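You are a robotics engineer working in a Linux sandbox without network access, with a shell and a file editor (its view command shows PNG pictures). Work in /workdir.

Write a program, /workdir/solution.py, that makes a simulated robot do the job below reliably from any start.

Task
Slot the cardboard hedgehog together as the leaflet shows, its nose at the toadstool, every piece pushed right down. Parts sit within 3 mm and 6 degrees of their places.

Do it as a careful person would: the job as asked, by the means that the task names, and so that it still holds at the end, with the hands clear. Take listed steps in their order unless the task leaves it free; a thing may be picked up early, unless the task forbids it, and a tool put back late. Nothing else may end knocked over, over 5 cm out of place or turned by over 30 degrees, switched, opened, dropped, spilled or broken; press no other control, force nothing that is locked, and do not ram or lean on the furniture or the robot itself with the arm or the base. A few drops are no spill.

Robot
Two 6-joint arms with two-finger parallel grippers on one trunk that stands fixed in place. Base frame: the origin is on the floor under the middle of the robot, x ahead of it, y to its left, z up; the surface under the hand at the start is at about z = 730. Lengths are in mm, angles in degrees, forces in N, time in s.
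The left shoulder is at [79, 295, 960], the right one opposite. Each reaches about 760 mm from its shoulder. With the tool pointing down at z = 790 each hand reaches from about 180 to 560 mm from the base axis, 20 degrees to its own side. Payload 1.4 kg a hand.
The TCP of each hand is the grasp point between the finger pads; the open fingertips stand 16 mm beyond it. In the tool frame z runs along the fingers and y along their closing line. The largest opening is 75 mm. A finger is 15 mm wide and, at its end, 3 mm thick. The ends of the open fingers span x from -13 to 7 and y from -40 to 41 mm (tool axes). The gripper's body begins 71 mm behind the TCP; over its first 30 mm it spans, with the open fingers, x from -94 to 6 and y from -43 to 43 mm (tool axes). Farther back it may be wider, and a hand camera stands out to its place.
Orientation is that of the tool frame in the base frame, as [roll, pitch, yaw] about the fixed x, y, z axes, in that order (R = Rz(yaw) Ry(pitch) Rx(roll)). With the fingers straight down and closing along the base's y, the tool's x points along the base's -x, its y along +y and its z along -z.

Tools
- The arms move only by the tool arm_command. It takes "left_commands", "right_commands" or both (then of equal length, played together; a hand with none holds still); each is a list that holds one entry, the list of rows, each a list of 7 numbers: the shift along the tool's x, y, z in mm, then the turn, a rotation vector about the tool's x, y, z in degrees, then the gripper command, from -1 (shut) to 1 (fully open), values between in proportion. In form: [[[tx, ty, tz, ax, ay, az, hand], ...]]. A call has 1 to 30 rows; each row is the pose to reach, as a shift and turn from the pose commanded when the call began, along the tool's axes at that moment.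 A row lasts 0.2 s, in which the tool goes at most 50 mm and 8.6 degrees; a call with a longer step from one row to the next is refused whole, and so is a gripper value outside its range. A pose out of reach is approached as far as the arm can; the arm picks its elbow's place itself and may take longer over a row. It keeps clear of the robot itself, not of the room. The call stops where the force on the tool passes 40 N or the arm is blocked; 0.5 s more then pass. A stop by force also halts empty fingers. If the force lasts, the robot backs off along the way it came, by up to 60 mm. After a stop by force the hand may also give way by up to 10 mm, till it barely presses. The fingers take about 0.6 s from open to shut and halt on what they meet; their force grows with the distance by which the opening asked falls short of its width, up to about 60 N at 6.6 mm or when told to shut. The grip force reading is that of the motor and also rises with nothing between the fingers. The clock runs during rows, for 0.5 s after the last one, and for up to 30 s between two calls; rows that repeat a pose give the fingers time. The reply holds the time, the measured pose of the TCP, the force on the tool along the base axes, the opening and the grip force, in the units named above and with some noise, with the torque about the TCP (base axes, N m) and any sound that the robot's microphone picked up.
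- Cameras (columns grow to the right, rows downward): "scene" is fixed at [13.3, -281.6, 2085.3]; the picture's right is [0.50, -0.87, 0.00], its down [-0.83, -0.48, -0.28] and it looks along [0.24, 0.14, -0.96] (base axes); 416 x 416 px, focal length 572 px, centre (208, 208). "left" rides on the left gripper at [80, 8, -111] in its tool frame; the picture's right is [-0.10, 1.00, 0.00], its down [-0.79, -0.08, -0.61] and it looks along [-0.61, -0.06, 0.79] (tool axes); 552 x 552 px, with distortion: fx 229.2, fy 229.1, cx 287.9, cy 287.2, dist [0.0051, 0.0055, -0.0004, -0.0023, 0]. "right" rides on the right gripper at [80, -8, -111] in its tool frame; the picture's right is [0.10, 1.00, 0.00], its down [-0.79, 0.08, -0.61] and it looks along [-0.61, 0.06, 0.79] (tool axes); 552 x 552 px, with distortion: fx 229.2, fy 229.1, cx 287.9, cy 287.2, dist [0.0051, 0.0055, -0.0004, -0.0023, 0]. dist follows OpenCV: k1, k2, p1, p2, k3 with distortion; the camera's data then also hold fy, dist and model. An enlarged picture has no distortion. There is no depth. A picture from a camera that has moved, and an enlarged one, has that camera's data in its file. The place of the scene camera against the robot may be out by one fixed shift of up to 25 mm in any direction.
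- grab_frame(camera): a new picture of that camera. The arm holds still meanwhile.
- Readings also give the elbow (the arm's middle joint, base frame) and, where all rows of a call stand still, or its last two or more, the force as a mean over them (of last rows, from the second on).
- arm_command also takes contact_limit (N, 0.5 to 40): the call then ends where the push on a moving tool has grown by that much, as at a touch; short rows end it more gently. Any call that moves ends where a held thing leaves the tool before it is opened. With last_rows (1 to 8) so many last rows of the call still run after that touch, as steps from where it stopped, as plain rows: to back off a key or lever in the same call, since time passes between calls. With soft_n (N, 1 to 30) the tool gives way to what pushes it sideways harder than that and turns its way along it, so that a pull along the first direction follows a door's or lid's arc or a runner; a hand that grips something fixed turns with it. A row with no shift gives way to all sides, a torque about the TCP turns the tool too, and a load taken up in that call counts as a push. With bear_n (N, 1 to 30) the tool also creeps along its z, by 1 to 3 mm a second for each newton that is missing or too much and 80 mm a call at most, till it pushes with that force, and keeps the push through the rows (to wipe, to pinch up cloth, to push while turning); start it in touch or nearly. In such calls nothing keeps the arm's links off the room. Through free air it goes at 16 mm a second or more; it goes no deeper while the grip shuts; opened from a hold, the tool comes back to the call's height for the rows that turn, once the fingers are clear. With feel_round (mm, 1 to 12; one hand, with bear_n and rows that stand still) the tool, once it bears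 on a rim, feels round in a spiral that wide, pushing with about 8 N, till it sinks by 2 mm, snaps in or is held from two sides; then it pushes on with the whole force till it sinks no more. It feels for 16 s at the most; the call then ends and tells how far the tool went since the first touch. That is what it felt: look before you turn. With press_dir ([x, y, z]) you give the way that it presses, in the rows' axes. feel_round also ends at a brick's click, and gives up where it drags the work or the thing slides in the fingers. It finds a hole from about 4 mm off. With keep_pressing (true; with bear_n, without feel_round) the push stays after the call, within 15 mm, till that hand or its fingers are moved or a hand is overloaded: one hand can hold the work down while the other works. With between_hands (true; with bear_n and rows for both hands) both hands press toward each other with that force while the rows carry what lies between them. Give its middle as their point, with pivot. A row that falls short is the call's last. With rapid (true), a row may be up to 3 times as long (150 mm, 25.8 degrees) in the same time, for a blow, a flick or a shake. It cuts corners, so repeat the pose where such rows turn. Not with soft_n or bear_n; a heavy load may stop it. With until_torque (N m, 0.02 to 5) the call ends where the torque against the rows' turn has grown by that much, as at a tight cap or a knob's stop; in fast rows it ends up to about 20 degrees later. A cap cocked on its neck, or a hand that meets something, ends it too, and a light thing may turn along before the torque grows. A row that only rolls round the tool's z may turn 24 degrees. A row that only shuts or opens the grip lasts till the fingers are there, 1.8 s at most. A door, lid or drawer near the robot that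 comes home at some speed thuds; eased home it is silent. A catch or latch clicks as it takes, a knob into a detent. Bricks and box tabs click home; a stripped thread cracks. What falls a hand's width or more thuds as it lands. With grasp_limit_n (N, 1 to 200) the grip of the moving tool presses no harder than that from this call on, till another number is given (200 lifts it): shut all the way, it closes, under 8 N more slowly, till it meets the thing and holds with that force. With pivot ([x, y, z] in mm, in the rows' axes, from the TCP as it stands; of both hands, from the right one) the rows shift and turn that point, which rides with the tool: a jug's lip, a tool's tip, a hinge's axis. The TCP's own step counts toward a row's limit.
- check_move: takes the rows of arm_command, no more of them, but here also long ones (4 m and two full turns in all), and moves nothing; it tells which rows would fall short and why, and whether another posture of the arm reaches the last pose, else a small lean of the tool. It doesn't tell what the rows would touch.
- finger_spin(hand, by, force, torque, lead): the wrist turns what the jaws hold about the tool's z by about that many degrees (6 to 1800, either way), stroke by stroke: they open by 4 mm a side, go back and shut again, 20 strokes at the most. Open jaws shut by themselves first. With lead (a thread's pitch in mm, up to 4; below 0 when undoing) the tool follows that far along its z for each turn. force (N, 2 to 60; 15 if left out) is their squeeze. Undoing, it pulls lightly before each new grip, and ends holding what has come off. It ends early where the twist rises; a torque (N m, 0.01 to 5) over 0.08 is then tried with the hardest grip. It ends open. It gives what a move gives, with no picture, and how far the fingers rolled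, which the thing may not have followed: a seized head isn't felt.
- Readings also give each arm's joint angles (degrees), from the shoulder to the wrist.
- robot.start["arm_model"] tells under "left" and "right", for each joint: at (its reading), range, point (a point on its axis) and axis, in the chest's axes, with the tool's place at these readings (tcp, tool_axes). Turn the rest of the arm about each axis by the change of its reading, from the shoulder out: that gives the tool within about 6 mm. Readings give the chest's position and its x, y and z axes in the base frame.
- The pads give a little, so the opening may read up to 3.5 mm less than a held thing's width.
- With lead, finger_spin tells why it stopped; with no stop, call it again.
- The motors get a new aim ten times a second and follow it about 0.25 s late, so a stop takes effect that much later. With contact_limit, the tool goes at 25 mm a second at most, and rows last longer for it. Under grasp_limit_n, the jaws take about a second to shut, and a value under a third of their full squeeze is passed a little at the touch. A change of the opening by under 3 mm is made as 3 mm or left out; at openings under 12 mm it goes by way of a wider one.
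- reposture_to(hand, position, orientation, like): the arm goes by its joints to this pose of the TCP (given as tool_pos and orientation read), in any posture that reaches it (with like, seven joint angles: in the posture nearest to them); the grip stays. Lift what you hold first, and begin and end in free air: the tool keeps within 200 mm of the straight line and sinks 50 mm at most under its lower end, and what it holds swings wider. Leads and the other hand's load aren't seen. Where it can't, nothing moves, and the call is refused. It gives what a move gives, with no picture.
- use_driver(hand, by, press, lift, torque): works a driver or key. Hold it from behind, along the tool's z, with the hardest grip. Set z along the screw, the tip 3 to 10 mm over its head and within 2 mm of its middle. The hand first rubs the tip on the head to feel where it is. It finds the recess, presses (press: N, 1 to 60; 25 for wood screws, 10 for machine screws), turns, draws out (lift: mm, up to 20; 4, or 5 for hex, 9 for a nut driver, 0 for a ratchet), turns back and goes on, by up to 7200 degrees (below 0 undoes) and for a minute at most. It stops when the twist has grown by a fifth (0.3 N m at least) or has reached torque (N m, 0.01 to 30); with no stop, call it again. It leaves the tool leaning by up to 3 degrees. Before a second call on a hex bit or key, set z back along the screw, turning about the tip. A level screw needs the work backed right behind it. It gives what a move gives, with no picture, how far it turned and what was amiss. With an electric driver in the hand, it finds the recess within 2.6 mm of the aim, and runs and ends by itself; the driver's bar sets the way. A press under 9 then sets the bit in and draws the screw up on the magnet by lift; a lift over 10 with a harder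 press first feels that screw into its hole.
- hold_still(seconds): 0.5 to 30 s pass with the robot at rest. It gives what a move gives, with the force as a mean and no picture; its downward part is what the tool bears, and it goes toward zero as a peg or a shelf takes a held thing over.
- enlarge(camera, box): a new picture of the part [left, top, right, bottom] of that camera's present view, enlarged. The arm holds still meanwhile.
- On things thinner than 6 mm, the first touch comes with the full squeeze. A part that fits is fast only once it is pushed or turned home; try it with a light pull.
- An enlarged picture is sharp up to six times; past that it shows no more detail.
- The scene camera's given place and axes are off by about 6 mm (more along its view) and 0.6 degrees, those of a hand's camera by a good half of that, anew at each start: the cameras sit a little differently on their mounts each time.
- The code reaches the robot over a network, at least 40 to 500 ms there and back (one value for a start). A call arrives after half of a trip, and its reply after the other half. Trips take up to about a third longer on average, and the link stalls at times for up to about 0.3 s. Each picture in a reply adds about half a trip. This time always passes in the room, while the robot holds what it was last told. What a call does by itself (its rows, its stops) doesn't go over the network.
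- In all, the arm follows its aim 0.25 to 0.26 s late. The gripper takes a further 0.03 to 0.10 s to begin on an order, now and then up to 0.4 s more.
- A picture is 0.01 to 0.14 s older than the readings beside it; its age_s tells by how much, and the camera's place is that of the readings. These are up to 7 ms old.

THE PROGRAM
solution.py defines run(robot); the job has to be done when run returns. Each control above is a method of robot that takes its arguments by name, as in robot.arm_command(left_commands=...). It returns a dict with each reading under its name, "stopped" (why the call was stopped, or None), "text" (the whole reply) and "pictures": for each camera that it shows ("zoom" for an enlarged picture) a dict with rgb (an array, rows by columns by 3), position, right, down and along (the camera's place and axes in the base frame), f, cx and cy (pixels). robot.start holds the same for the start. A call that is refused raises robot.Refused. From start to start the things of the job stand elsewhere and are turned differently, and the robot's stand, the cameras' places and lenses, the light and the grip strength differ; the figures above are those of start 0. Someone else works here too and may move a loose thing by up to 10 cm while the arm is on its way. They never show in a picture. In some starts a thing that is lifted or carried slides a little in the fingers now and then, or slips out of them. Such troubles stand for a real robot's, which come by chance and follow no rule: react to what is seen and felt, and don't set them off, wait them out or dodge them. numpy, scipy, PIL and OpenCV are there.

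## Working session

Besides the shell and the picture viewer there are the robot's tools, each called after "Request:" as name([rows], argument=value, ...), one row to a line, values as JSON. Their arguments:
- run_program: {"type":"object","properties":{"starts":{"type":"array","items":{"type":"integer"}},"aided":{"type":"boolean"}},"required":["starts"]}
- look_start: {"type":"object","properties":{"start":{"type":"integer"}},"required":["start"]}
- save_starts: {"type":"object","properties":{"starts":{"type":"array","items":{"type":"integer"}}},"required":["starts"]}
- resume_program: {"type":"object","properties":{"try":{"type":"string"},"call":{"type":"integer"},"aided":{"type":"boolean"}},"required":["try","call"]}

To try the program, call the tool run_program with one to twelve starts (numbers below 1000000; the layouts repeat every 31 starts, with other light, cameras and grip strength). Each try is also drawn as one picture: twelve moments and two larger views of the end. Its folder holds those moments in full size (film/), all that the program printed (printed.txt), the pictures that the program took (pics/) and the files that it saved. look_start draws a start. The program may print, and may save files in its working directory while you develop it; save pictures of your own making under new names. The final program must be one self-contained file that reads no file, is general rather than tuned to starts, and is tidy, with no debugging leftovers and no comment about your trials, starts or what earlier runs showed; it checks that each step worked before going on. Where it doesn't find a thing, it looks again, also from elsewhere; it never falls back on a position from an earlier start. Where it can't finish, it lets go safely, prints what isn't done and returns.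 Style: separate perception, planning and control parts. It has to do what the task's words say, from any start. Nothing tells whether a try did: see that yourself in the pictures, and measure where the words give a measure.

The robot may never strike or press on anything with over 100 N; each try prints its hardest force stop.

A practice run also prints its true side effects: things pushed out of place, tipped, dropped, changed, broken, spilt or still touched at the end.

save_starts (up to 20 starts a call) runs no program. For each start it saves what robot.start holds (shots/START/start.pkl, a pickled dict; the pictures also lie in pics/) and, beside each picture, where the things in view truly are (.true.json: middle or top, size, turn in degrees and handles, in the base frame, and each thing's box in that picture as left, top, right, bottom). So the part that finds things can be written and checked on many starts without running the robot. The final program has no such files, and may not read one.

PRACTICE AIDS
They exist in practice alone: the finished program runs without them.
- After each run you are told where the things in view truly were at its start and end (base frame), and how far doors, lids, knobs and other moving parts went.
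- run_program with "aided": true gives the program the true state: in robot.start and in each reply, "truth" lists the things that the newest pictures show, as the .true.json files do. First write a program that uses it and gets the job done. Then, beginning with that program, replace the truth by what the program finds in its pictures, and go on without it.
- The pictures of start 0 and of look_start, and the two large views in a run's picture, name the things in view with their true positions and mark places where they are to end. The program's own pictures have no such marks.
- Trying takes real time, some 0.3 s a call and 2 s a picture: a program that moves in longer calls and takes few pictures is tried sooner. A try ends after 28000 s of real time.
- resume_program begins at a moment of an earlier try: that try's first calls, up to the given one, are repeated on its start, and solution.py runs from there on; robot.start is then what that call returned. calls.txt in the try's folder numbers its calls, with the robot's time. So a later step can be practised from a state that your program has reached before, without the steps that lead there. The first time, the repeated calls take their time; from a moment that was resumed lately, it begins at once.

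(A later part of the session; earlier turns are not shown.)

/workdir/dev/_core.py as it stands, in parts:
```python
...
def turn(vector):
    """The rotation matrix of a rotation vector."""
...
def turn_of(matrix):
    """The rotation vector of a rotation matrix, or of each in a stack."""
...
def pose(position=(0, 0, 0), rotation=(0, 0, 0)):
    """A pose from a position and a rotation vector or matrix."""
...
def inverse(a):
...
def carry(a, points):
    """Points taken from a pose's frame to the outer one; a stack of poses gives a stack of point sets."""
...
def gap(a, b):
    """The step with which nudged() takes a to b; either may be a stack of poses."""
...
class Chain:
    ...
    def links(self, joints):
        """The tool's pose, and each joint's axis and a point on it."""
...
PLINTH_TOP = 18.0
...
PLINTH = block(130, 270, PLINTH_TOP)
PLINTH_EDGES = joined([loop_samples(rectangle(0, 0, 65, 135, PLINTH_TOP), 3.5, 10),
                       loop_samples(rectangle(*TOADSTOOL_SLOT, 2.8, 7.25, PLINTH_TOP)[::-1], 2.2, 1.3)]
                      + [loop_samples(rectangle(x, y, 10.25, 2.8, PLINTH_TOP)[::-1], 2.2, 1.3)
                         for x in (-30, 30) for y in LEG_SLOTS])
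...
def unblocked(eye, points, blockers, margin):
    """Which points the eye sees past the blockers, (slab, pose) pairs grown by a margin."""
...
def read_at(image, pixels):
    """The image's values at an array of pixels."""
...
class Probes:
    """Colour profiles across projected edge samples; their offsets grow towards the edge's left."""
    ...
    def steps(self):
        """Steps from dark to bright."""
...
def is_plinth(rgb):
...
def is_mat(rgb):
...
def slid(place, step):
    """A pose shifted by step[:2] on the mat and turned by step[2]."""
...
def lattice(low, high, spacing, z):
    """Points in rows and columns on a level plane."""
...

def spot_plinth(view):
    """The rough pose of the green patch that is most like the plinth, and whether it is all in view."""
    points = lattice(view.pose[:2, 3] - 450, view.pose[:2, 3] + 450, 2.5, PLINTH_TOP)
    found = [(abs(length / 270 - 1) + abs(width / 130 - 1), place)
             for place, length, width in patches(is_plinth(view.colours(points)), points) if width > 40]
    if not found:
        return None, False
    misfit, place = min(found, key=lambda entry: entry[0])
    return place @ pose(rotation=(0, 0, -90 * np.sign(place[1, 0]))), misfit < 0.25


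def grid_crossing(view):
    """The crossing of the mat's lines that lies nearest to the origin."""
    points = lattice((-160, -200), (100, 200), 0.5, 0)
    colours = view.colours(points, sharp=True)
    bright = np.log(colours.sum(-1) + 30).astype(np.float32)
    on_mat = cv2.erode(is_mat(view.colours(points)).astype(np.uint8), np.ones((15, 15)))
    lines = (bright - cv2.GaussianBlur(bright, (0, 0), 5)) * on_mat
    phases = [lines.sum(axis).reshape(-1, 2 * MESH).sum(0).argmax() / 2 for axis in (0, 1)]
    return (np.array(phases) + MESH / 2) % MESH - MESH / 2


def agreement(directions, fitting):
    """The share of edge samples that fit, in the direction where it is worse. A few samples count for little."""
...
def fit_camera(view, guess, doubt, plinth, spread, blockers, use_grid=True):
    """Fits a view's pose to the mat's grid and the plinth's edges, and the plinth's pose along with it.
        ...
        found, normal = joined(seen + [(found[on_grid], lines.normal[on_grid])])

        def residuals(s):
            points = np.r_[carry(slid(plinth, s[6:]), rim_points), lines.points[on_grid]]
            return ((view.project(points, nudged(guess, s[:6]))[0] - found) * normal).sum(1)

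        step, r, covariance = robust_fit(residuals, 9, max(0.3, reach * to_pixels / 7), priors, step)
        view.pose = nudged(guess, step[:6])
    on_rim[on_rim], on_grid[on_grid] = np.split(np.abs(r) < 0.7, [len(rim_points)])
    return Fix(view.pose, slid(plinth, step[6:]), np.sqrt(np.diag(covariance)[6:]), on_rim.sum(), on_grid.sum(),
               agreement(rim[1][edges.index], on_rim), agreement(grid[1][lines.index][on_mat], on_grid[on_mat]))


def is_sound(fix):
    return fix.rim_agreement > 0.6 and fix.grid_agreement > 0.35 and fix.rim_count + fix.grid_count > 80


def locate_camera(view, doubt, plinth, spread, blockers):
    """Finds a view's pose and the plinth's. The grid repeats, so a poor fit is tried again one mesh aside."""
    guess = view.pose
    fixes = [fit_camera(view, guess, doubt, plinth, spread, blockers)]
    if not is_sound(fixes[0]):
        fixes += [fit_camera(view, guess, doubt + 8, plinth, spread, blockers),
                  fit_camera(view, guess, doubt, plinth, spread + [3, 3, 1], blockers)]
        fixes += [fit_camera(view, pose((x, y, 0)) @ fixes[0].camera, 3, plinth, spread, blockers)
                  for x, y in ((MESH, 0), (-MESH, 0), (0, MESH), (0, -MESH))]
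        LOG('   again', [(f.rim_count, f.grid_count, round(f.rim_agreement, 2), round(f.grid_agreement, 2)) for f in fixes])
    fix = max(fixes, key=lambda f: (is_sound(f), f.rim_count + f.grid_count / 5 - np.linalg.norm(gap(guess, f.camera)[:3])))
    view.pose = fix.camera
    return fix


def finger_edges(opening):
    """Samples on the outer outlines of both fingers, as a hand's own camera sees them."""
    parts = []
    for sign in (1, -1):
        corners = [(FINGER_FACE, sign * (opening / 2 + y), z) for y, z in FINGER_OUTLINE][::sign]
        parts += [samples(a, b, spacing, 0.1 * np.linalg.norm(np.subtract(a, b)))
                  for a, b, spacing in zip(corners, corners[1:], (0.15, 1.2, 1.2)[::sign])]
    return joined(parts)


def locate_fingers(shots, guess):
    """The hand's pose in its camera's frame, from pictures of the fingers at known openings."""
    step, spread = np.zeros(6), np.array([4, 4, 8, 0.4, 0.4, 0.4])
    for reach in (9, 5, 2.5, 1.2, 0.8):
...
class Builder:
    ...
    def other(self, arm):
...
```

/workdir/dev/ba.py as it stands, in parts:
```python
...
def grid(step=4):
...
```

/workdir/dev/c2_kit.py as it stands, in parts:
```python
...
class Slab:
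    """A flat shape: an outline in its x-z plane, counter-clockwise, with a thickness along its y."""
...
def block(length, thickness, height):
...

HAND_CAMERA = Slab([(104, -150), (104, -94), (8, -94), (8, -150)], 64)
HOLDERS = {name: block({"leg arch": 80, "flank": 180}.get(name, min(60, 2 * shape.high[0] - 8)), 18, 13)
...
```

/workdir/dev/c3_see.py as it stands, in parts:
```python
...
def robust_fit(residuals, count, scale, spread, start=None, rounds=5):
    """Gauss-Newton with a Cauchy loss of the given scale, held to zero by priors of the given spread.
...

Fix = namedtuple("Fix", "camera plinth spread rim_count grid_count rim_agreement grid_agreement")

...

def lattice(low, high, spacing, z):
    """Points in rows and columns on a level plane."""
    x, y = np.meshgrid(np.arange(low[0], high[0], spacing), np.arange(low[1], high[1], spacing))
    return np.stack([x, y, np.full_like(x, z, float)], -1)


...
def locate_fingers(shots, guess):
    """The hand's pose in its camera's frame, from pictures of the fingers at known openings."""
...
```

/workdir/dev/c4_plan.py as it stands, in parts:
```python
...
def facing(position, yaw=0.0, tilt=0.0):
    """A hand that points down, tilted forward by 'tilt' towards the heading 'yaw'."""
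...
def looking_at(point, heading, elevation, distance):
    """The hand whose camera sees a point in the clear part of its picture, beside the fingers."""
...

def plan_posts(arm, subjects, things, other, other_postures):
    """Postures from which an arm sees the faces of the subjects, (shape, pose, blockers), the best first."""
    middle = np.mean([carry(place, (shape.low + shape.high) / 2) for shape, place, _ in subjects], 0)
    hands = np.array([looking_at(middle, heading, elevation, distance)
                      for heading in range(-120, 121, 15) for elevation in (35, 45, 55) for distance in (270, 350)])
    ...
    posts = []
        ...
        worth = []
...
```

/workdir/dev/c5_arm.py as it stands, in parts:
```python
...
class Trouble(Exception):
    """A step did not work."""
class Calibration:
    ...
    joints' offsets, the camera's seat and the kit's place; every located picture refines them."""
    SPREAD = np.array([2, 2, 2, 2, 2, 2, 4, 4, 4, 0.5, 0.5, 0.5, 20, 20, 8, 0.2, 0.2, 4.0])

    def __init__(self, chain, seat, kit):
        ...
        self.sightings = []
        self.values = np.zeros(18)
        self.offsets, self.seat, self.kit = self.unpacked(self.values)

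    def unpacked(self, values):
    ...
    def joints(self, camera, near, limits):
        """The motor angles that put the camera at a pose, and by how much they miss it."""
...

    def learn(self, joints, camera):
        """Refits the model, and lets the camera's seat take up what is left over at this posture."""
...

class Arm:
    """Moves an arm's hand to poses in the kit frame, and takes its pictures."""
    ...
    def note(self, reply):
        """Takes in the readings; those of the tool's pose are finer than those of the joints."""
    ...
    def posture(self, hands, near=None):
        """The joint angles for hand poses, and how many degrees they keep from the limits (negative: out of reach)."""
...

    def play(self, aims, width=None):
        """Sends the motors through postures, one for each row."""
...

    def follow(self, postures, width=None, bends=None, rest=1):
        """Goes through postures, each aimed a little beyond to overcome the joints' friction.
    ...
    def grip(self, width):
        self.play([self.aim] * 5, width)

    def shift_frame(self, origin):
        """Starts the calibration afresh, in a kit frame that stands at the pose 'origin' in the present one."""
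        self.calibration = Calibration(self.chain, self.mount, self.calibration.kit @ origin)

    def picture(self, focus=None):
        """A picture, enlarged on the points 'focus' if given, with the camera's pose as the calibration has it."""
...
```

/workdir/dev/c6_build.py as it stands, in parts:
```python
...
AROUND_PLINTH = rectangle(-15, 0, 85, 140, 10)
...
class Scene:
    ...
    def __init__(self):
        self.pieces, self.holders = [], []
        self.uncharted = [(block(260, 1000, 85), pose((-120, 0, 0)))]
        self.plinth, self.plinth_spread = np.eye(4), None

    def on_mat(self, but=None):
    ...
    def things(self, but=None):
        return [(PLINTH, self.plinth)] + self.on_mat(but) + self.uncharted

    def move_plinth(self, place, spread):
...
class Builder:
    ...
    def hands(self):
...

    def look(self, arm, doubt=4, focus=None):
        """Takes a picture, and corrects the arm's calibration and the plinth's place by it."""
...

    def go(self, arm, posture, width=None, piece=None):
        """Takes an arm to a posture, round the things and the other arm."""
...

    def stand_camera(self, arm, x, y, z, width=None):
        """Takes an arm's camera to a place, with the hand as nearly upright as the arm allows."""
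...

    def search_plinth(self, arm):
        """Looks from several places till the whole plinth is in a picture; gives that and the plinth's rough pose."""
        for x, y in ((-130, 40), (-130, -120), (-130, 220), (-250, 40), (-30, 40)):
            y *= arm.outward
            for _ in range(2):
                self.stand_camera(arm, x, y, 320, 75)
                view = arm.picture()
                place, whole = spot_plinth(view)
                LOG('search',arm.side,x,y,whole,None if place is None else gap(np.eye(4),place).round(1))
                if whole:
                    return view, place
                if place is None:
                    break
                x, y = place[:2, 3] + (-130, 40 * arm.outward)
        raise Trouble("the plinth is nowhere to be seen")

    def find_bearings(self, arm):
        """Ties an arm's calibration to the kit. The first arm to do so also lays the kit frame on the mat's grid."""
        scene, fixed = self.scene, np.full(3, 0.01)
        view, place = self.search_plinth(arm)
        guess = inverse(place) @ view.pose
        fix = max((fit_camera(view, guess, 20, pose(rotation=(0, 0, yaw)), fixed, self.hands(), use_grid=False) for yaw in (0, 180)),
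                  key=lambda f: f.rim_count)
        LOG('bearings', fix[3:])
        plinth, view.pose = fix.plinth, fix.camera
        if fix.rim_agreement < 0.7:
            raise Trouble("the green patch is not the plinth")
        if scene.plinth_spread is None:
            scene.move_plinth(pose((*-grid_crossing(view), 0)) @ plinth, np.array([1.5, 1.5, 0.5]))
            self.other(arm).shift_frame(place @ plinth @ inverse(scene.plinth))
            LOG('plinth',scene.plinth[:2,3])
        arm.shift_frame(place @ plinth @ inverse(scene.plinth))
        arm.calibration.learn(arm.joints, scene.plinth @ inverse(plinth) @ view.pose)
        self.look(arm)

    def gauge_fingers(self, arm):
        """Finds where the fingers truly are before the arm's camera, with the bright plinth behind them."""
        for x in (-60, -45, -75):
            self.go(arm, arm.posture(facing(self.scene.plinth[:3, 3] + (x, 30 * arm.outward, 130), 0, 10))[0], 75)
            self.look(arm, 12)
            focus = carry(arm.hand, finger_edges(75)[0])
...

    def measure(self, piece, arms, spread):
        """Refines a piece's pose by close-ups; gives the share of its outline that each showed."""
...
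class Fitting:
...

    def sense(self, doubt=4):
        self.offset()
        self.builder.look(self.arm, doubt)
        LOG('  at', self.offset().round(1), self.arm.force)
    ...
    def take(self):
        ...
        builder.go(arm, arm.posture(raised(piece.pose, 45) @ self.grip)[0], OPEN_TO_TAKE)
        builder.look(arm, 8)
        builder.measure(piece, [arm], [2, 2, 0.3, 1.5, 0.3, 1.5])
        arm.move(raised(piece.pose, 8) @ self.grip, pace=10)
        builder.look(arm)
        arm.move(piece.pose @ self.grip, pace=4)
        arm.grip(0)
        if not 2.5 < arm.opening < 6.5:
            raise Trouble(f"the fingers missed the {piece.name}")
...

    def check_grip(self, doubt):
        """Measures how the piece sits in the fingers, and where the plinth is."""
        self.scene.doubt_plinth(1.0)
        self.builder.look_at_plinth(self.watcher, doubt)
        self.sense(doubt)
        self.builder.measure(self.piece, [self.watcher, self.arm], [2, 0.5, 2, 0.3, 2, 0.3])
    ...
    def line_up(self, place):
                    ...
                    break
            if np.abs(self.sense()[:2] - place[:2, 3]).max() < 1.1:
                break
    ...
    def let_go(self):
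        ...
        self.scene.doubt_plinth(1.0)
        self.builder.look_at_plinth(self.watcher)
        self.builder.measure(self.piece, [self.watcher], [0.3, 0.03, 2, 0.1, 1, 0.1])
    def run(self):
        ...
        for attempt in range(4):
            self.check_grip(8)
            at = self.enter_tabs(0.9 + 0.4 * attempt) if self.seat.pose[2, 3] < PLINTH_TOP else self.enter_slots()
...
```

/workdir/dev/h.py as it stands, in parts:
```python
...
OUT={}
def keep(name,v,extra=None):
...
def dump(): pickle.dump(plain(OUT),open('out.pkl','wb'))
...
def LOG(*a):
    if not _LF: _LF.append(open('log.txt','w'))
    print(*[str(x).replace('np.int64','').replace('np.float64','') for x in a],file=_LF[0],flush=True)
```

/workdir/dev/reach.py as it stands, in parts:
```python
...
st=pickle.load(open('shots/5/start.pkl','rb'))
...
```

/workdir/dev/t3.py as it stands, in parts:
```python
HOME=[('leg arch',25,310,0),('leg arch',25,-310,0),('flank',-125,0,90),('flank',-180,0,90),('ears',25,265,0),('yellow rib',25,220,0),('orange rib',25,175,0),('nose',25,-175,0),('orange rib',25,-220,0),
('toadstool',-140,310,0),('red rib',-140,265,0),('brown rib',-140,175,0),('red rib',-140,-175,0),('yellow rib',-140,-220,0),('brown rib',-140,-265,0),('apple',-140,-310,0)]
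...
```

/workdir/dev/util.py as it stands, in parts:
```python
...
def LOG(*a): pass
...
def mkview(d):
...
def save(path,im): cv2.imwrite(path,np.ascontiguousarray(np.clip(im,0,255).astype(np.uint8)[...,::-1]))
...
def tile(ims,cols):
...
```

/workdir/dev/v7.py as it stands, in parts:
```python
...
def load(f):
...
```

View /workdir/pics/m.png

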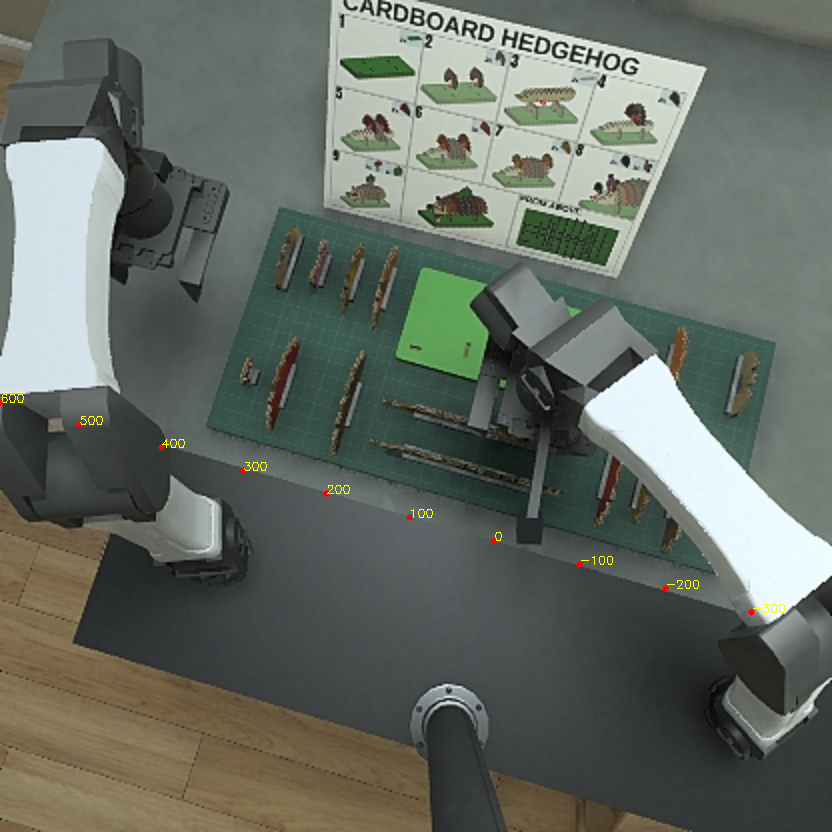

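```bash
cd /workdir
python3 - <<'EOF'
import sys; sys.path.insert(0,'/workdir/dev')
from util import *
out=pickle.load(open('runs/026_start2/out.pkl','rb'))
ims=[mkview(out[k]).rgb[:400] for k in out if k.startswith('ov')]
save('pics/m.png',tile(ims[:6],3))
EOF
```

```text
(no output)
```

View /workdir/pics/m.png

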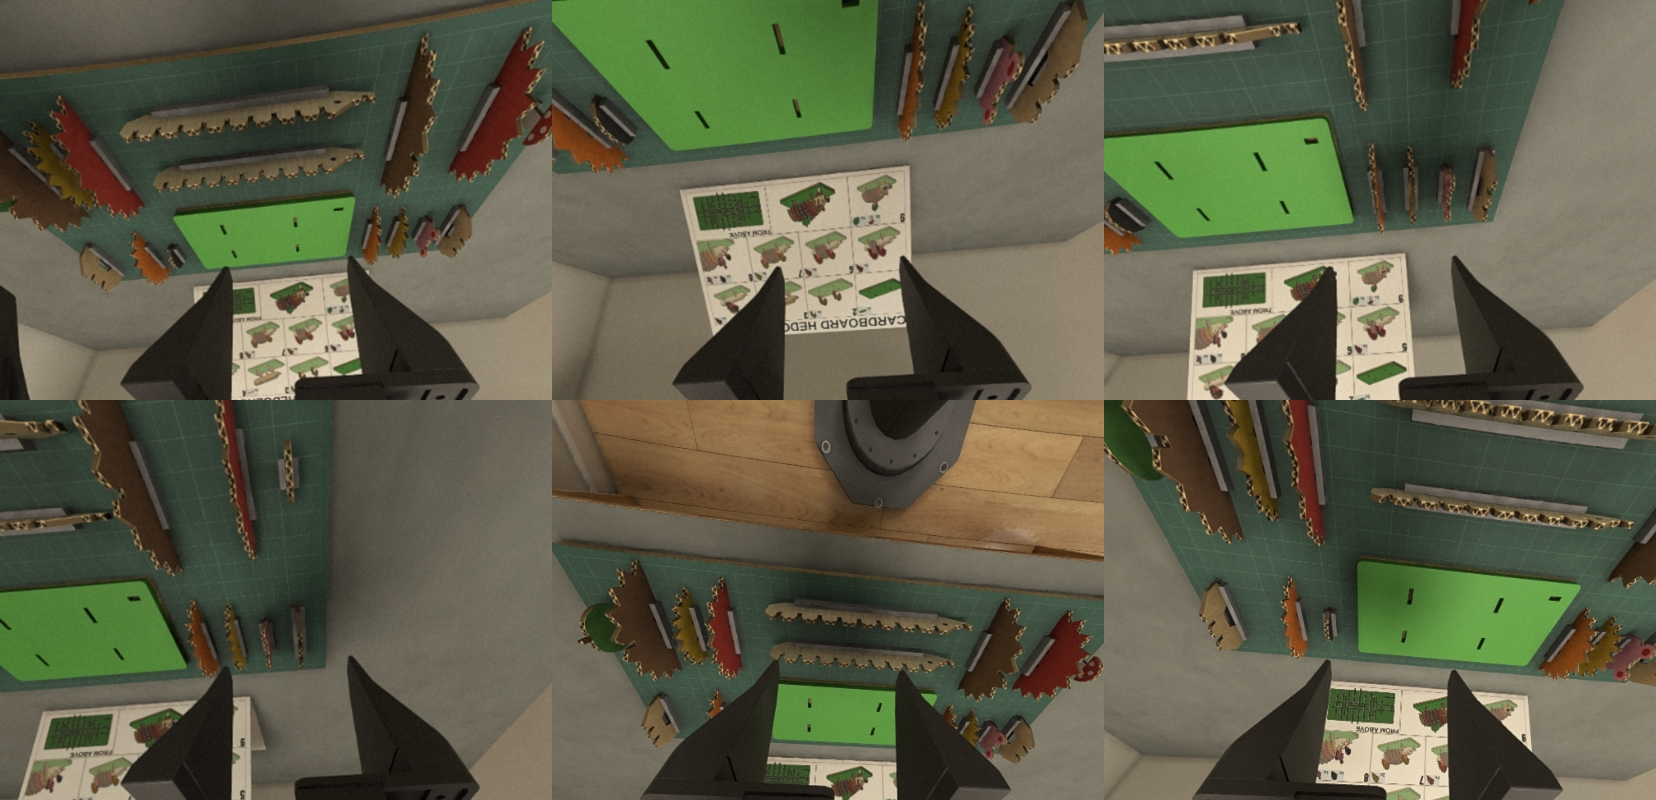

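```bash
cd /workdir && python3 - <<'EOF'
p='/workdir/dev/c3_see.py'
s=open(p).read()
a=s.index('def spot_plinth('); b=s.index('def grid_crossing(')
s=s[:a]+'''def spot_plinth(view, near):
    """The rough pose at which the plinth covers most green and least mat, turned as little as may be from 'near'."""
    points = lattice(near[:2, 3] - 400, near[:2, 3] + 400, 4, PLINTH_TOP)
    colours = view.colours(points)
    evidence = is_plinth(colours).astype(np.float32) - is_mat(colours)
    offsets, found = lattice((-152, -152), (153, 153), 4, 0), []
    for yaw in range(-90, 90, 4):
        rotation = turn((0, 0, yaw)) @ near[:3, :3]
        footprint = (np.abs(offsets @ rotation) <= PLINTH.high).all(-1).astype(np.float32)
        score = cv2.filter2D(evidence, -1, footprint / footprint.sum(), borderType=cv2.BORDER_CONSTANT)
        score -= np.linalg.norm(points - near[:3, 3], axis=-1) / 5000 + abs(yaw) / 3000
        found.append((score.max(), pose(points.reshape(-1, 3)[score.argmax()] * (1, 1, 0), rotation)))
    return max(found, key=lambda entry: entry[0])[1]


'''+s[b:]
s=s.replace('''    on_rim[on_rim], on_grid[on_grid] = np.split(np.abs(r) < 0.7, [len(rim_points)])
''','''    on_rim[on_rim], on_grid[on_grid] = np.split(np.abs(r) < 0.7, [len(rim_points)])
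    inner = read_at(view.smooth, edges.pixels + 3 * edges.normal)
    bare = is_plinth(inner) | is_mat(inner)
''')
s=s.replace("agreement(rim[1][edges.index], on_rim)","agreement(rim[1][edges.index][bare], on_rim[bare])")
a=s.index('def is_sound('); b=s.index('def finger_edges(')
s=s[:a]+'''def is_sound(fix):
    return fix.rim_agreement > 0.6 and fix.grid_agreement > 0.35 and fix.rim_count + fix.grid_count > 60


def camera_by_plinth(view, guess, doubt, plinth, blockers):
    """Fits a view's pose to the plinth alone, wherever in the picture that is."""
    view.pose = guess
    camera = plinth @ inverse(spot_plinth(view, plinth)) @ guess
    for reach in (doubt, doubt, 6):
        fix = fit_camera(view, camera, reach, plinth, np.full(3, 0.01), blockers, use_grid=False)
        camera = fix.camera
    return fix


def locate_camera(view, doubt, plinth, spread, blockers):
    """Finds a view's pose and the plinth's; gives None if the picture doesn't tell them. When the plinth
    is not where it was expected, either the camera is further out than thought or the plinth was moved."""
    guess = view.pose
    fix = fit_camera(view, guess, doubt, plinth, spread, blockers)
    if not is_sound(fix):
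        camera = camera_by_plinth(view, guess, max(doubt, 8), plinth, blockers).camera
        moved = slid(np.eye(4), gap(np.eye(4), guess @ inverse(camera) @ plinth)[[0, 1, 5]])
        others = [fit_camera(view, guess, doubt, moved, np.array([3, 3, 1.0]), blockers)] if doubt < 12 else []
        if np.linalg.norm(gap(guess, camera)[:3]) < 20 + 3 * doubt:
            others.insert(0, fit_camera(view, camera, 3, plinth, spread, blockers))
        LOG('   again', [(f.rim_count, f.grid_count, round(f.rim_agreement, 2), round(f.grid_agreement, 2)) for f in [fix]+others])
        fix = next((other for other in others if is_sound(other) and other.rim_count > fix.rim_count + 20), None)
    view.pose = fix.camera if fix else guess
    return fix


'''+s[b:]
open(p,'w').write(s)
EOF
cat > dev/v8.py <<'EOF'
import sys,time; sys.path.insert(0,'/workdir/dev')
from util import *
import _core
_core.LOG=lambda *a: print(*[str(x).replace('np.int64','').replace('np.float64','') for x in a])
for run in sys.argv[1:]:
    out=pickle.load(open(run+'/out.pkl','rb'))
    for k in out:
        if k.startswith('bad'):
            v=mkview(out[k]); guess,doubt,plinth,spread,bl=v.extra; v.pose=guess; t=time.time()
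            f=locate_camera(v,30 if k<'bad002' else doubt,plinth,spread,bl)
            print(run[-7:],k,doubt,f and (gap(guess,f.camera).round(1),gap(plinth,f.plinth)[[0,1,5]].round(1),int(f.rim_count),int(f.grid_count),round(float(f.rim_agreement),2),round(float(f.grid_agreement),2)),round(time.time()-t,1))
EOF
python3 dev/v8.py runs/026_start{0,13,2,12,30,3}
```

```text
   again [((17), (5), (0.58), (0.58)), ((63), (1), (0.86), (0.86)), ((71), (6), (0.5), (0.43))]
_start0 bad025 4 (array([ 1.1, 25.1, -8.6, -2.6,  2. , -6.6]), array([ 0.,  0., -0.]), 63, 1, 0.86, 0.86) 0.4
   again [((12), (80), (0.2), (0.12)), ((40), (14), (0.51), (0.15))]
start13 bad000 10 None 0.3
start13 bad001 10 (array([ 4.9, -2.1, 12.1,  3.7, -3.1,  0.4]), array([ 0.1, -0.1, -0. ]), 288, 463, 1.0, 0.9) 0.1
start13 bad027 8 (array([-0.8,  0.8,  0.6, -0. ,  0. ,  0. ]), array([0.4, 0. , 0. ]), 117, 256, 1.0, 0.8) 0.1
_start2 bad025 8 (array([ 0.3, -0.9,  1. ,  0. ,  0. ,  0.3]), array([ 0.2, -0. ,  0. ]), 132, 228, 1.0, 0.85) 0.1
   again [((33), (224), (0.31), (0.73)), ((9), (207), (0.19), (0.75))]
_start2 bad058 4 None 0.3
   again [((32), (223), (0.28), (0.72)), ((10), (206), (0.2), (0.79))]
_start2 bad059 4 None 0.3
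   again [((49), (341), (0.54), (0.47)), ((11), (342), (0.12), (0.48))]
_start2 bad073 8 None 0.3
   again [((44), (232), (0.52), (0.39)), ((43), (205), (0.19), (0.42))]
_start2 bad075 4 None 0.3
   again [((0), (55), (1.0), (0.76)), ((0), (42), (1.0), (0.7)), ((0), (55), (1.0), (0.76))]
_start2 bad076 8 None 0.3
   again [((0), (43), (1.0), (0.69)), ((0), (18), (1.0), (0.59)), ((0), (43), (1.0), (0.69))]
_start2 bad079 4 None 0.3
   again [((0), (21), (1.0), (0.66)), ((1), (20), (1.0), (0.65))]
_start2 bad080 4 None 0.3
   again [((36), (213), (0.4), (0.7)), ((7), (215), (0.17), (0.7))]
start12 bad057 4 None 0.3
   again [((38), (204), (0.48), (0.63)), ((12), (194), (0.13), (0.67))]
start12 bad058 4 None 0.3
   again [((35), (214), (0.53), (0.65)), ((39), (214), (0.24), (0.66))]
start30 bad056 8 None 0.3
_start3 bad025 8 (array([ 0.1,  1.4, -0. ,  0.3,  0.1,  0.1]), array([0.1, 0. , 0. ]), 123, 247, 1.0, 0.87) 0.1
   again [((35), (217), (0.37), (0.71)), ((14), (199), (0.22), (0.75))]
_start3 bad058 4 None 0.3
   again [((36), (206), (0.46), (0.65)), ((37), (203), (0.21), (0.68))]
_start3 bad059 4 None 0.3
_start3 bad072 8 (array([-0.9, -1.1, -0.1, -0.4, -0.3, -0.1]), array([0., 0., 0.]), 0, 73, 1.0, 0.65) 0.0
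_start3 bad075 4 (array([ 0.1,  0.1, -0.2,  0. ,  0. , -0. ]), array([0., 0., 0.]), 0, 73, 1.0, 0.58) 0.0
_start3 bad076 4 (array([ 1.2,  1.1,  1.4, -0. , -0. ,  0.1]), array([0., 0., 0.]), 0, 74, 1.0, 0.64) 0.0
```

```bash
cd /workdir && python3 - <<'EOF'
import sys; sys.path.insert(0,'/workdir/dev')
from util import *
ims=[]
for run,k in (('runs/026_start2','bad058'),('runs/026_start2','bad073'),('runs/026_start12','bad057')):
    v=mkview(pickle.load(open(run+'/out.pkl','rb'))[k]); guess,doubt,plinth,spread,bl=v.extra
    f=fit_camera(v,guess,doubt,plinth,spread,bl)
    P=carry(f.plinth,PLINTH_EDGES[0]); fr=unblocked(v.pose[:3,3],P,bl,2.5)
    e=Probes(v,P[fr],PLINTH_EDGES[1][fr],3); found,st=e.steps()
    x0,y0=(300,100); im=cv2.resize((255*(v.rgb[y0:y0+200,x0:]/255)**.7).astype(np.uint8),None,fx=2.2,fy=2.2,interpolation=cv2.INTER_CUBIC)
    for p,q,t in zip(e.pixels,found,st):
        cv2.circle(im,tuple((((p-(x0,y0))+.5)*2.2*16-8).astype(int)),12,(255,0,255),-1,16,4)
        if t>.035: cv2.circle(im,tuple((((q-(x0,y0))+.5)*2.2*16-8).astype(int)),12,(255,255,0),-1,16,4)
    ims.append(im); print(((found-e.pixels)*e.normal).sum(1).round(1)[::4],st.round(2)[::4])
save('pics/m.png',tile(ims,3))
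EOF
```

```text
[-0.1  0.  -0.   0.   0.1  0.1  0.   0.  -4.5 -3.1 -3.2 -3.7 -3.7] [0.26 0.27 0.3  0.33 0.34 0.34 0.34 0.31 0.   0.   0.   0.   0.  ]
[-0.1 -0.  -0.  -0.1  0.  -0.1 -0.  -0.  -3.9  3.2  3.6 -4.5 -4.1 -4.1  0.  -0.1 -0.1  0.1 -0.1] [0.31 0.3  0.31 0.32 0.29 0.3  0.29 0.25 0.   0.   0.   0.   0.   0.   0.25 0.27 0.26 0.29 0.28]
[ 0.1  0.   0.   0.  -0.  -0.   0.   0.   2.8  2.7 -4.5 -3.7 -0.2  0. ] [ 0.23  0.23  0.23  0.27  0.3   0.29  0.25  0.22  0.   -0.01  0.    0.    0.18  0.19]
```

View /workdir/pics/m.png

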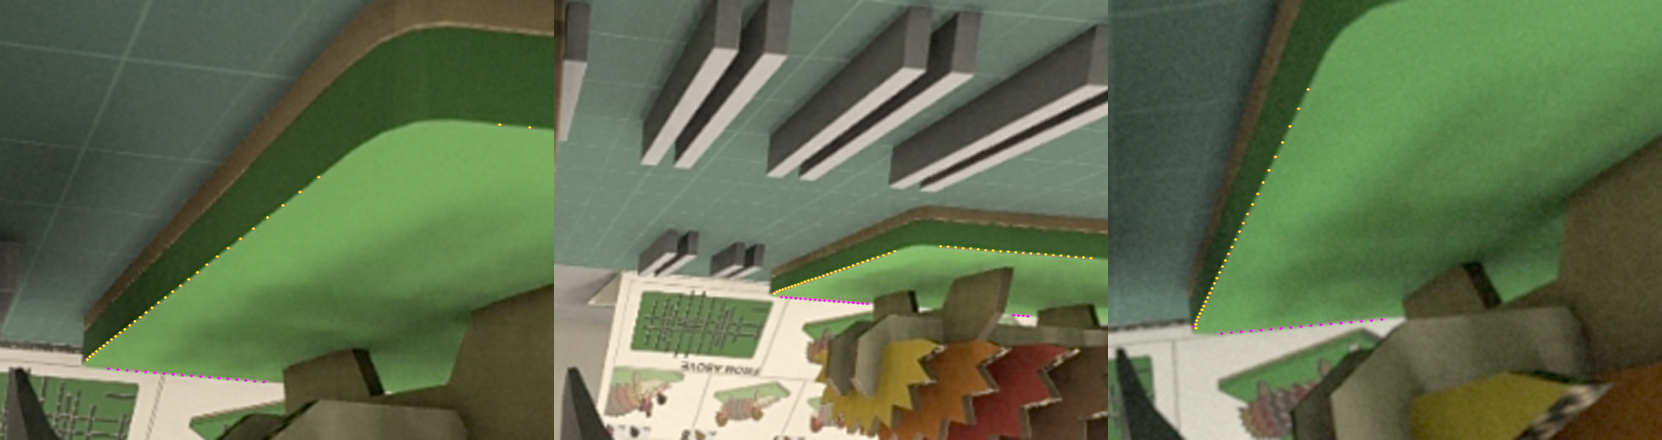

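```bash
cd /workdir && python3 - <<'EOF'
p='/workdir/dev/c3_see.py'
s=open(p).read()
s=s.replace('''    inner = read_at(view.smooth, edges.pixels + 3 * edges.normal)
    bare = is_plinth(inner) | is_mat(inner)
''','''    bare = on_rim | np.all([is_ground(read_at(view.smooth, edges.pixels + k * edges.normal)) for k in (-3, 3)], 0)
''')
s=s.replace('''Fix = namedtuple(''','''def is_ground(rgb):
    return is_plinth(rgb) | is_mat(rgb)


Fix = namedtuple(''')
s=s.replace("def camera_by_plinth(view, guess, doubt, plinth, blockers):","def camera_by_plinth(view, guess, doubt, plinth):")
s=s.replace("np.full(3, 0.01), blockers, use_grid=False)","np.full(3, 0.01), [], use_grid=False)")
s=s.replace("camera_by_plinth(view, guess, max(doubt, 8), plinth, blockers)","camera_by_plinth(view, guess, max(doubt, 8), plinth)")
s=s.replace("if is_sound(other) and other.rim_count > fix.rim_count + 20), None)","if is_sound(other) and other.rim_count > fix.rim_count + 20 and other.grid_count > 60), None)")
s=s.replace("fix.rim_count + fix.grid_count > 60","fix.grid_count > 35")
open(p,'w').write(s)

p='/workdir/dev/c5_arm.py'
s=open(p).read()
s=s.replace("SPREAD = np.array([2, 2, 2, 2, 2, 2, 4, 4, 4, 0.5, 0.5, 0.5, 20, 20, 8, 0.2, 0.2, 4.0])","SPREAD = np.array([2.5] * 6 + [4, 4, 4, 0.5, 0.5, 0.5, 25, 25, 8, 0.2, 0.2, 4])")
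s=s.replace("        self.values = np.zeros(18)\n","        self.values, self.covariance = np.zeros(18), np.diag(self.SPREAD ** 2)\n")
a=s.index("    def learn(self"); b=s.index("class Arm:")
s=s[:a]+'''    def model(self, values, postures):
        offsets, seat, kit = self.unpacked(values)
        return inverse(kit) @ self.chain.links(postures + offsets)[0] @ seat

    def learn(self, joints, camera):
        """Refits the model, and lets the camera's seat take up what is left over at this posture."""
        self.sightings = [s for s in self.sightings if np.abs(s[0] - joints).max() > 6][-19:] + [(joints, camera)]
        postures, cameras = map(np.array, zip(*self.sightings))
        self.values, _, self.covariance = robust_fit(
            lambda values: (gap(self.model(values, postures), cameras) * [1, 1, 1, 5, 5, 5]).ravel(),
            18, 2.0, self.SPREAD, self.values, rounds=3)
        self.offsets, self.seat, self.kit = self.unpacked(self.values)
        self.seat = self.seat @ inverse(self.camera(joints)) @ camera

    def doubt(self, joints):
        """By how many mm what the camera sees at this posture may be out of place."""
        postures = np.array([self.sightings[-1][0], joints])
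        back = np.linalg.inv(self.model(self.values, postures))
        spots = np.array([carry(back @ self.model(self.values + error, postures), [(0, -130, 270)])
                          for error in np.linalg.cholesky(self.covariance).T])
        return 3 + 1.5 * np.linalg.norm(spots[:, 1] - spots[:, 0])


'''+s[b:]
a=s.index("    def play(self"); b=s.index("    def follow(self")
s=s[:a]+'''    def play(self, aims, widths=None):
        """Sends the motors through postures, one for each row, with the fingers at the widths."""
        widths = np.broadcast_to(np.minimum(self.width if widths is None else widths, 75), len(aims))
        for first in range(0, len(aims), 30):
            part, openings = np.array(aims[first:first + 30]), widths[first:first + 30]
            steps = inverse(self.chain.links(self.aim)[0]) @ self.chain.links(part)[0]
            rows = np.c_[steps[:, :3, 3], turn_of(steps[:, :3, :3]), openings / 37.5 - 1]
            reply = self.robot.arm_command(**{self.side + "_commands": [rows.tolist()]})
            self.note(reply)
            self.aim, self.width = part[-1], openings[-1]
            if reply["stopped"] or np.abs(self.aim - self.joints).max() > 9:
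                LOG('STOPPED', reply["stopped"], (self.aim - self.joints).round(1))
                self.aim = self.joints
                raise Trouble(f"the {self.side} arm was stopped")

'''+s[b:]
s=s.replace('''        self.play([self.aim] * 5, width)
''','''        self.play([self.aim] * 5, width)

    def pinch(self):
        """Shuts the fingers in stages, so that the arm has time to centre itself on the card."""
        self.play([self.aim] * 8, [15, 11.5, 8, 4.5, 0, 0, 0, 0])
''')
open(p,'w').write(s)

p='/workdir/dev/c2_kit.py'
s=open(p).read()
s=s.replace('''HAND_CAMERA = Slab(''','''DECK = (block(344, 1000, 372), pose((0, 0, 500)))
HAND_CAMERA = Slab(''')
open(p,'w').write(s)

p='/workdir/dev/c4_plan.py'
s=open(p).read()
s=s.replace('''def plan_posts(''','''def plan_overview(arm, point, elevation):
    """The posture from which an arm looks down on a point, as nearly at the given elevation as it can."""
    options = [(heading, elevation + steeper, distance) for heading in range(-45, 46, 15)
               for steeper in (6, 0, -6, -12, -18) for distance in (370, 330)]
    postures, ease = arm.posture(np.array([looking_at(np.asarray(point, float), *option) for option in options]))
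    cost = np.abs(np.array(options) - (0, elevation, 370)) @ [0.02, 0.1, 0.01]
    return postures[(np.minimum(ease, 5) - cost).argmax()]


def plan_posts(''')
open(p,'w').write(s)

p='/workdir/dev/c6_build.py'
s=open(p).read()
s=s.replace('''        self.uncharted = [(block(260, 1000, 85), pose((-120, 0, 0)))]
''','''        self.surroundings = [(block(260, 1000, 85), pose((-120, 0, 0)))]
''').replace("self.on_mat(but) + self.uncharted","self.on_mat(but) + self.surroundings")
a=s.index("    def look(self"); b=s.index("    def go(self")
s=s[:a]+'''    def look(self, arm, focus=None):
        """Takes a picture, and corrects the arm's calibration and the plinth's place by it.
        Gives the picture, or None if it doesn't show where it was taken."""
        scene, view, doubt = self.scene, arm.picture(focus), min(arm.calibration.doubt(arm.joints), 30)
        guess = view.pose
        fix = locate_camera(view, doubt, scene.plinth, scene.plinth_spread, scene.on_mat() + self.hands())
        if not fix:
            LOG(arm.side, 'look UNSOUND', round(doubt,1))
            keep(f'bad{len(OUT):03d}',view,(guess,doubt,scene.plinth,scene.plinth_spread,scene.on_mat() + self.hands()))
            return focus is not None and self.look(arm) or None
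        LOG(arm.side, 'look', gap(guess, view.pose).round(1), 'doubt', round(doubt,1), round(np.linalg.norm(carry(guess,(0,-130,270))-carry(view.pose,(0,-130,270))),1), fix.rim_count, fix.grid_count, round(fix.rim_agreement,2), round(fix.grid_agreement,2), gap(np.eye(4), fix.plinth)[[0,1,5]].round(1))
        arm.calibration.learn(arm.joints, view.pose)
        scene.move_plinth(fix.plinth, fix.spread)
        return view

    def look_at_plinth(self, arm):
        return self.look(arm, carry(self.scene.plinth, AROUND_PLINTH))

'''+s[b:]
a=s.index("    def stand_camera(self"); b=s.index("    def measure(self")
s=s[:a]+'''    def search_plinth(self, arm):
        """Looks from several places till the plinth is in a picture; gives that and the camera's pose from the plinth."""
        for x, y in ((20, 40), (20, -100), (20, 200), (-80, 40), (120, 40)):
            self.go(arm, plan_overview(arm, (x, y * arm.outward, 0), 64), 75)
            view = arm.picture()
            guess = view.pose
            fix = max((camera_by_plinth(view, guess, 30, pose(rotation=(0, 0, yaw))) for yaw in (0, 180)), key=lambda f: f.rim_count)
            LOG('search', arm.side, x, y, fix[3:], gap(guess, fix.camera).round(1), arm.joints.round())
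            if fix.rim_count > 220 and fix.rim_agreement > 0.8:
                view.pose = inverse(fix.plinth) @ fix.camera
                return view, guess @ inverse(view.pose)
        raise Trouble("the plinth is nowhere to be seen")

    def find_bearings(self, arm):
        """Ties an arm's calibration to the kit. The first arm to do so also lays the kit frame on the mat's grid."""
        scene = self.scene
        view, seen_at = self.search_plinth(arm)
        first = scene.plinth_spread is None
        if first:
            scene.move_plinth(pose((*-grid_crossing(view), 0)), np.array([1.5, 1.5, 0.5]))
        origin = level(seen_at) @ inverse(scene.plinth)
        for shifted in self.arms if first else [arm]:
            shifted.shift_frame(origin)
        arm.calibration.learn(arm.joints, scene.plinth @ view.pose)
        if not self.look(arm):
            raise Trouble("the mat's grid can't be made out")

    def gauge_fingers(self, arm):
        """Finds where the fingers truly are before the arm's camera, with the bright plinth behind them."""
        for x in (-60, -45, -75):
            self.go(arm, arm.posture(facing(self.scene.plinth[:3, 3] + (x, 30 * arm.outward, 130), 0, 10))[0], 75)
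            self.look(arm)
            focus = carry(arm.hand, finger_edges(75)[0])
            shots = [(arm.picture(focus), arm.opening)]
            arm.grip(24)
            fingers, share = locate_fingers(shots + [(arm.picture(focus), arm.opening)], arm.fingers)
            LOG('fingers',gap(arm.fingers,fingers).round(2),share)
            if share > 0.6:
                arm.fingers = fingers
                return
        raise Trouble(f"the {arm.side} fingers can't be made out")

    def overviews(self, arm):
        """Pictures from above one half of the mat, each with what the hands hide in it."""
        sights = []
        for y, elevation in ((40, 64), (40, 48), (130, 64), (220, 64), (310, 64)):
            self.go(arm, plan_overview(arm, (-60, y * arm.outward, 0), elevation), 75)
            sights.append((self.look(arm), self.hands()))
            LOG('ov', arm.joints.round(), arm.calibration.camera(arm.joints)[:3,3].round())
        return [sight for sight in sights if sight[0]]

'''+s[b:]
s=s.replace("builder.look(arm, 8)","builder.look(arm)").replace("    def sense(self, doubt=4):","    def sense(self):").replace("self.builder.look(self.arm, doubt)","self.builder.look(self.arm)")
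s=s.replace("def check_grip(self, doubt):","def check_grip(self):").replace("self.check_grip(8)","self.check_grip()").replace("look_at_plinth(self.watcher, doubt)","look_at_plinth(self.watcher)").replace("self.sense(doubt)","self.sense()")
s=s.replace("        arm.grip(0)\n","        arm.pinch()\n")
open(p,'w').write(s)

p='/workdir/dev/c3_see.py'
s=open(p).read()
s=s.replace("        moved = slid(np.eye(4), gap(np.eye(4), guess @ inverse(camera) @ plinth)[[0, 1, 5]])\n","        moved = level(guess @ inverse(camera) @ plinth)\n")
s=s.replace('''def lattice(''','''def level(place):
    """The pose on the mat that is nearest to a pose."""
    return slid(np.eye(4), [*place[:2, 3], np.degrees(np.arctan2(place[1, 0], place[0, 0]))])


def lattice(''')
open(p,'w').write(s)
EOF
cat > dev/t5.py <<'EOF'

def run(robot):
  try:
        b=Builder(robot)
        for a in b.arms: b.go(a,a.parking)
        for a in b.arms:
            b.find_bearings(a)
            for k,(v,bl) in enumerate(b.overviews(a)): keep(f'ov_{a.side}{k}',v,(b.scene.plinth,bl))
            b.gauge_fingers(a); b.go(a,a.parking)
            LOG('calib',a.calibration.values.round(1),gap(np.eye(4),a.calibration.kit@b.scene.plinth).round(1))
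  except Trouble as t: print('TROUBLE',t)
  finally:
    dump(); sys.stdout.flush()
EOF
dev/mk.sh dev/h.py dev/t5.py
```

```text
(no output)
```

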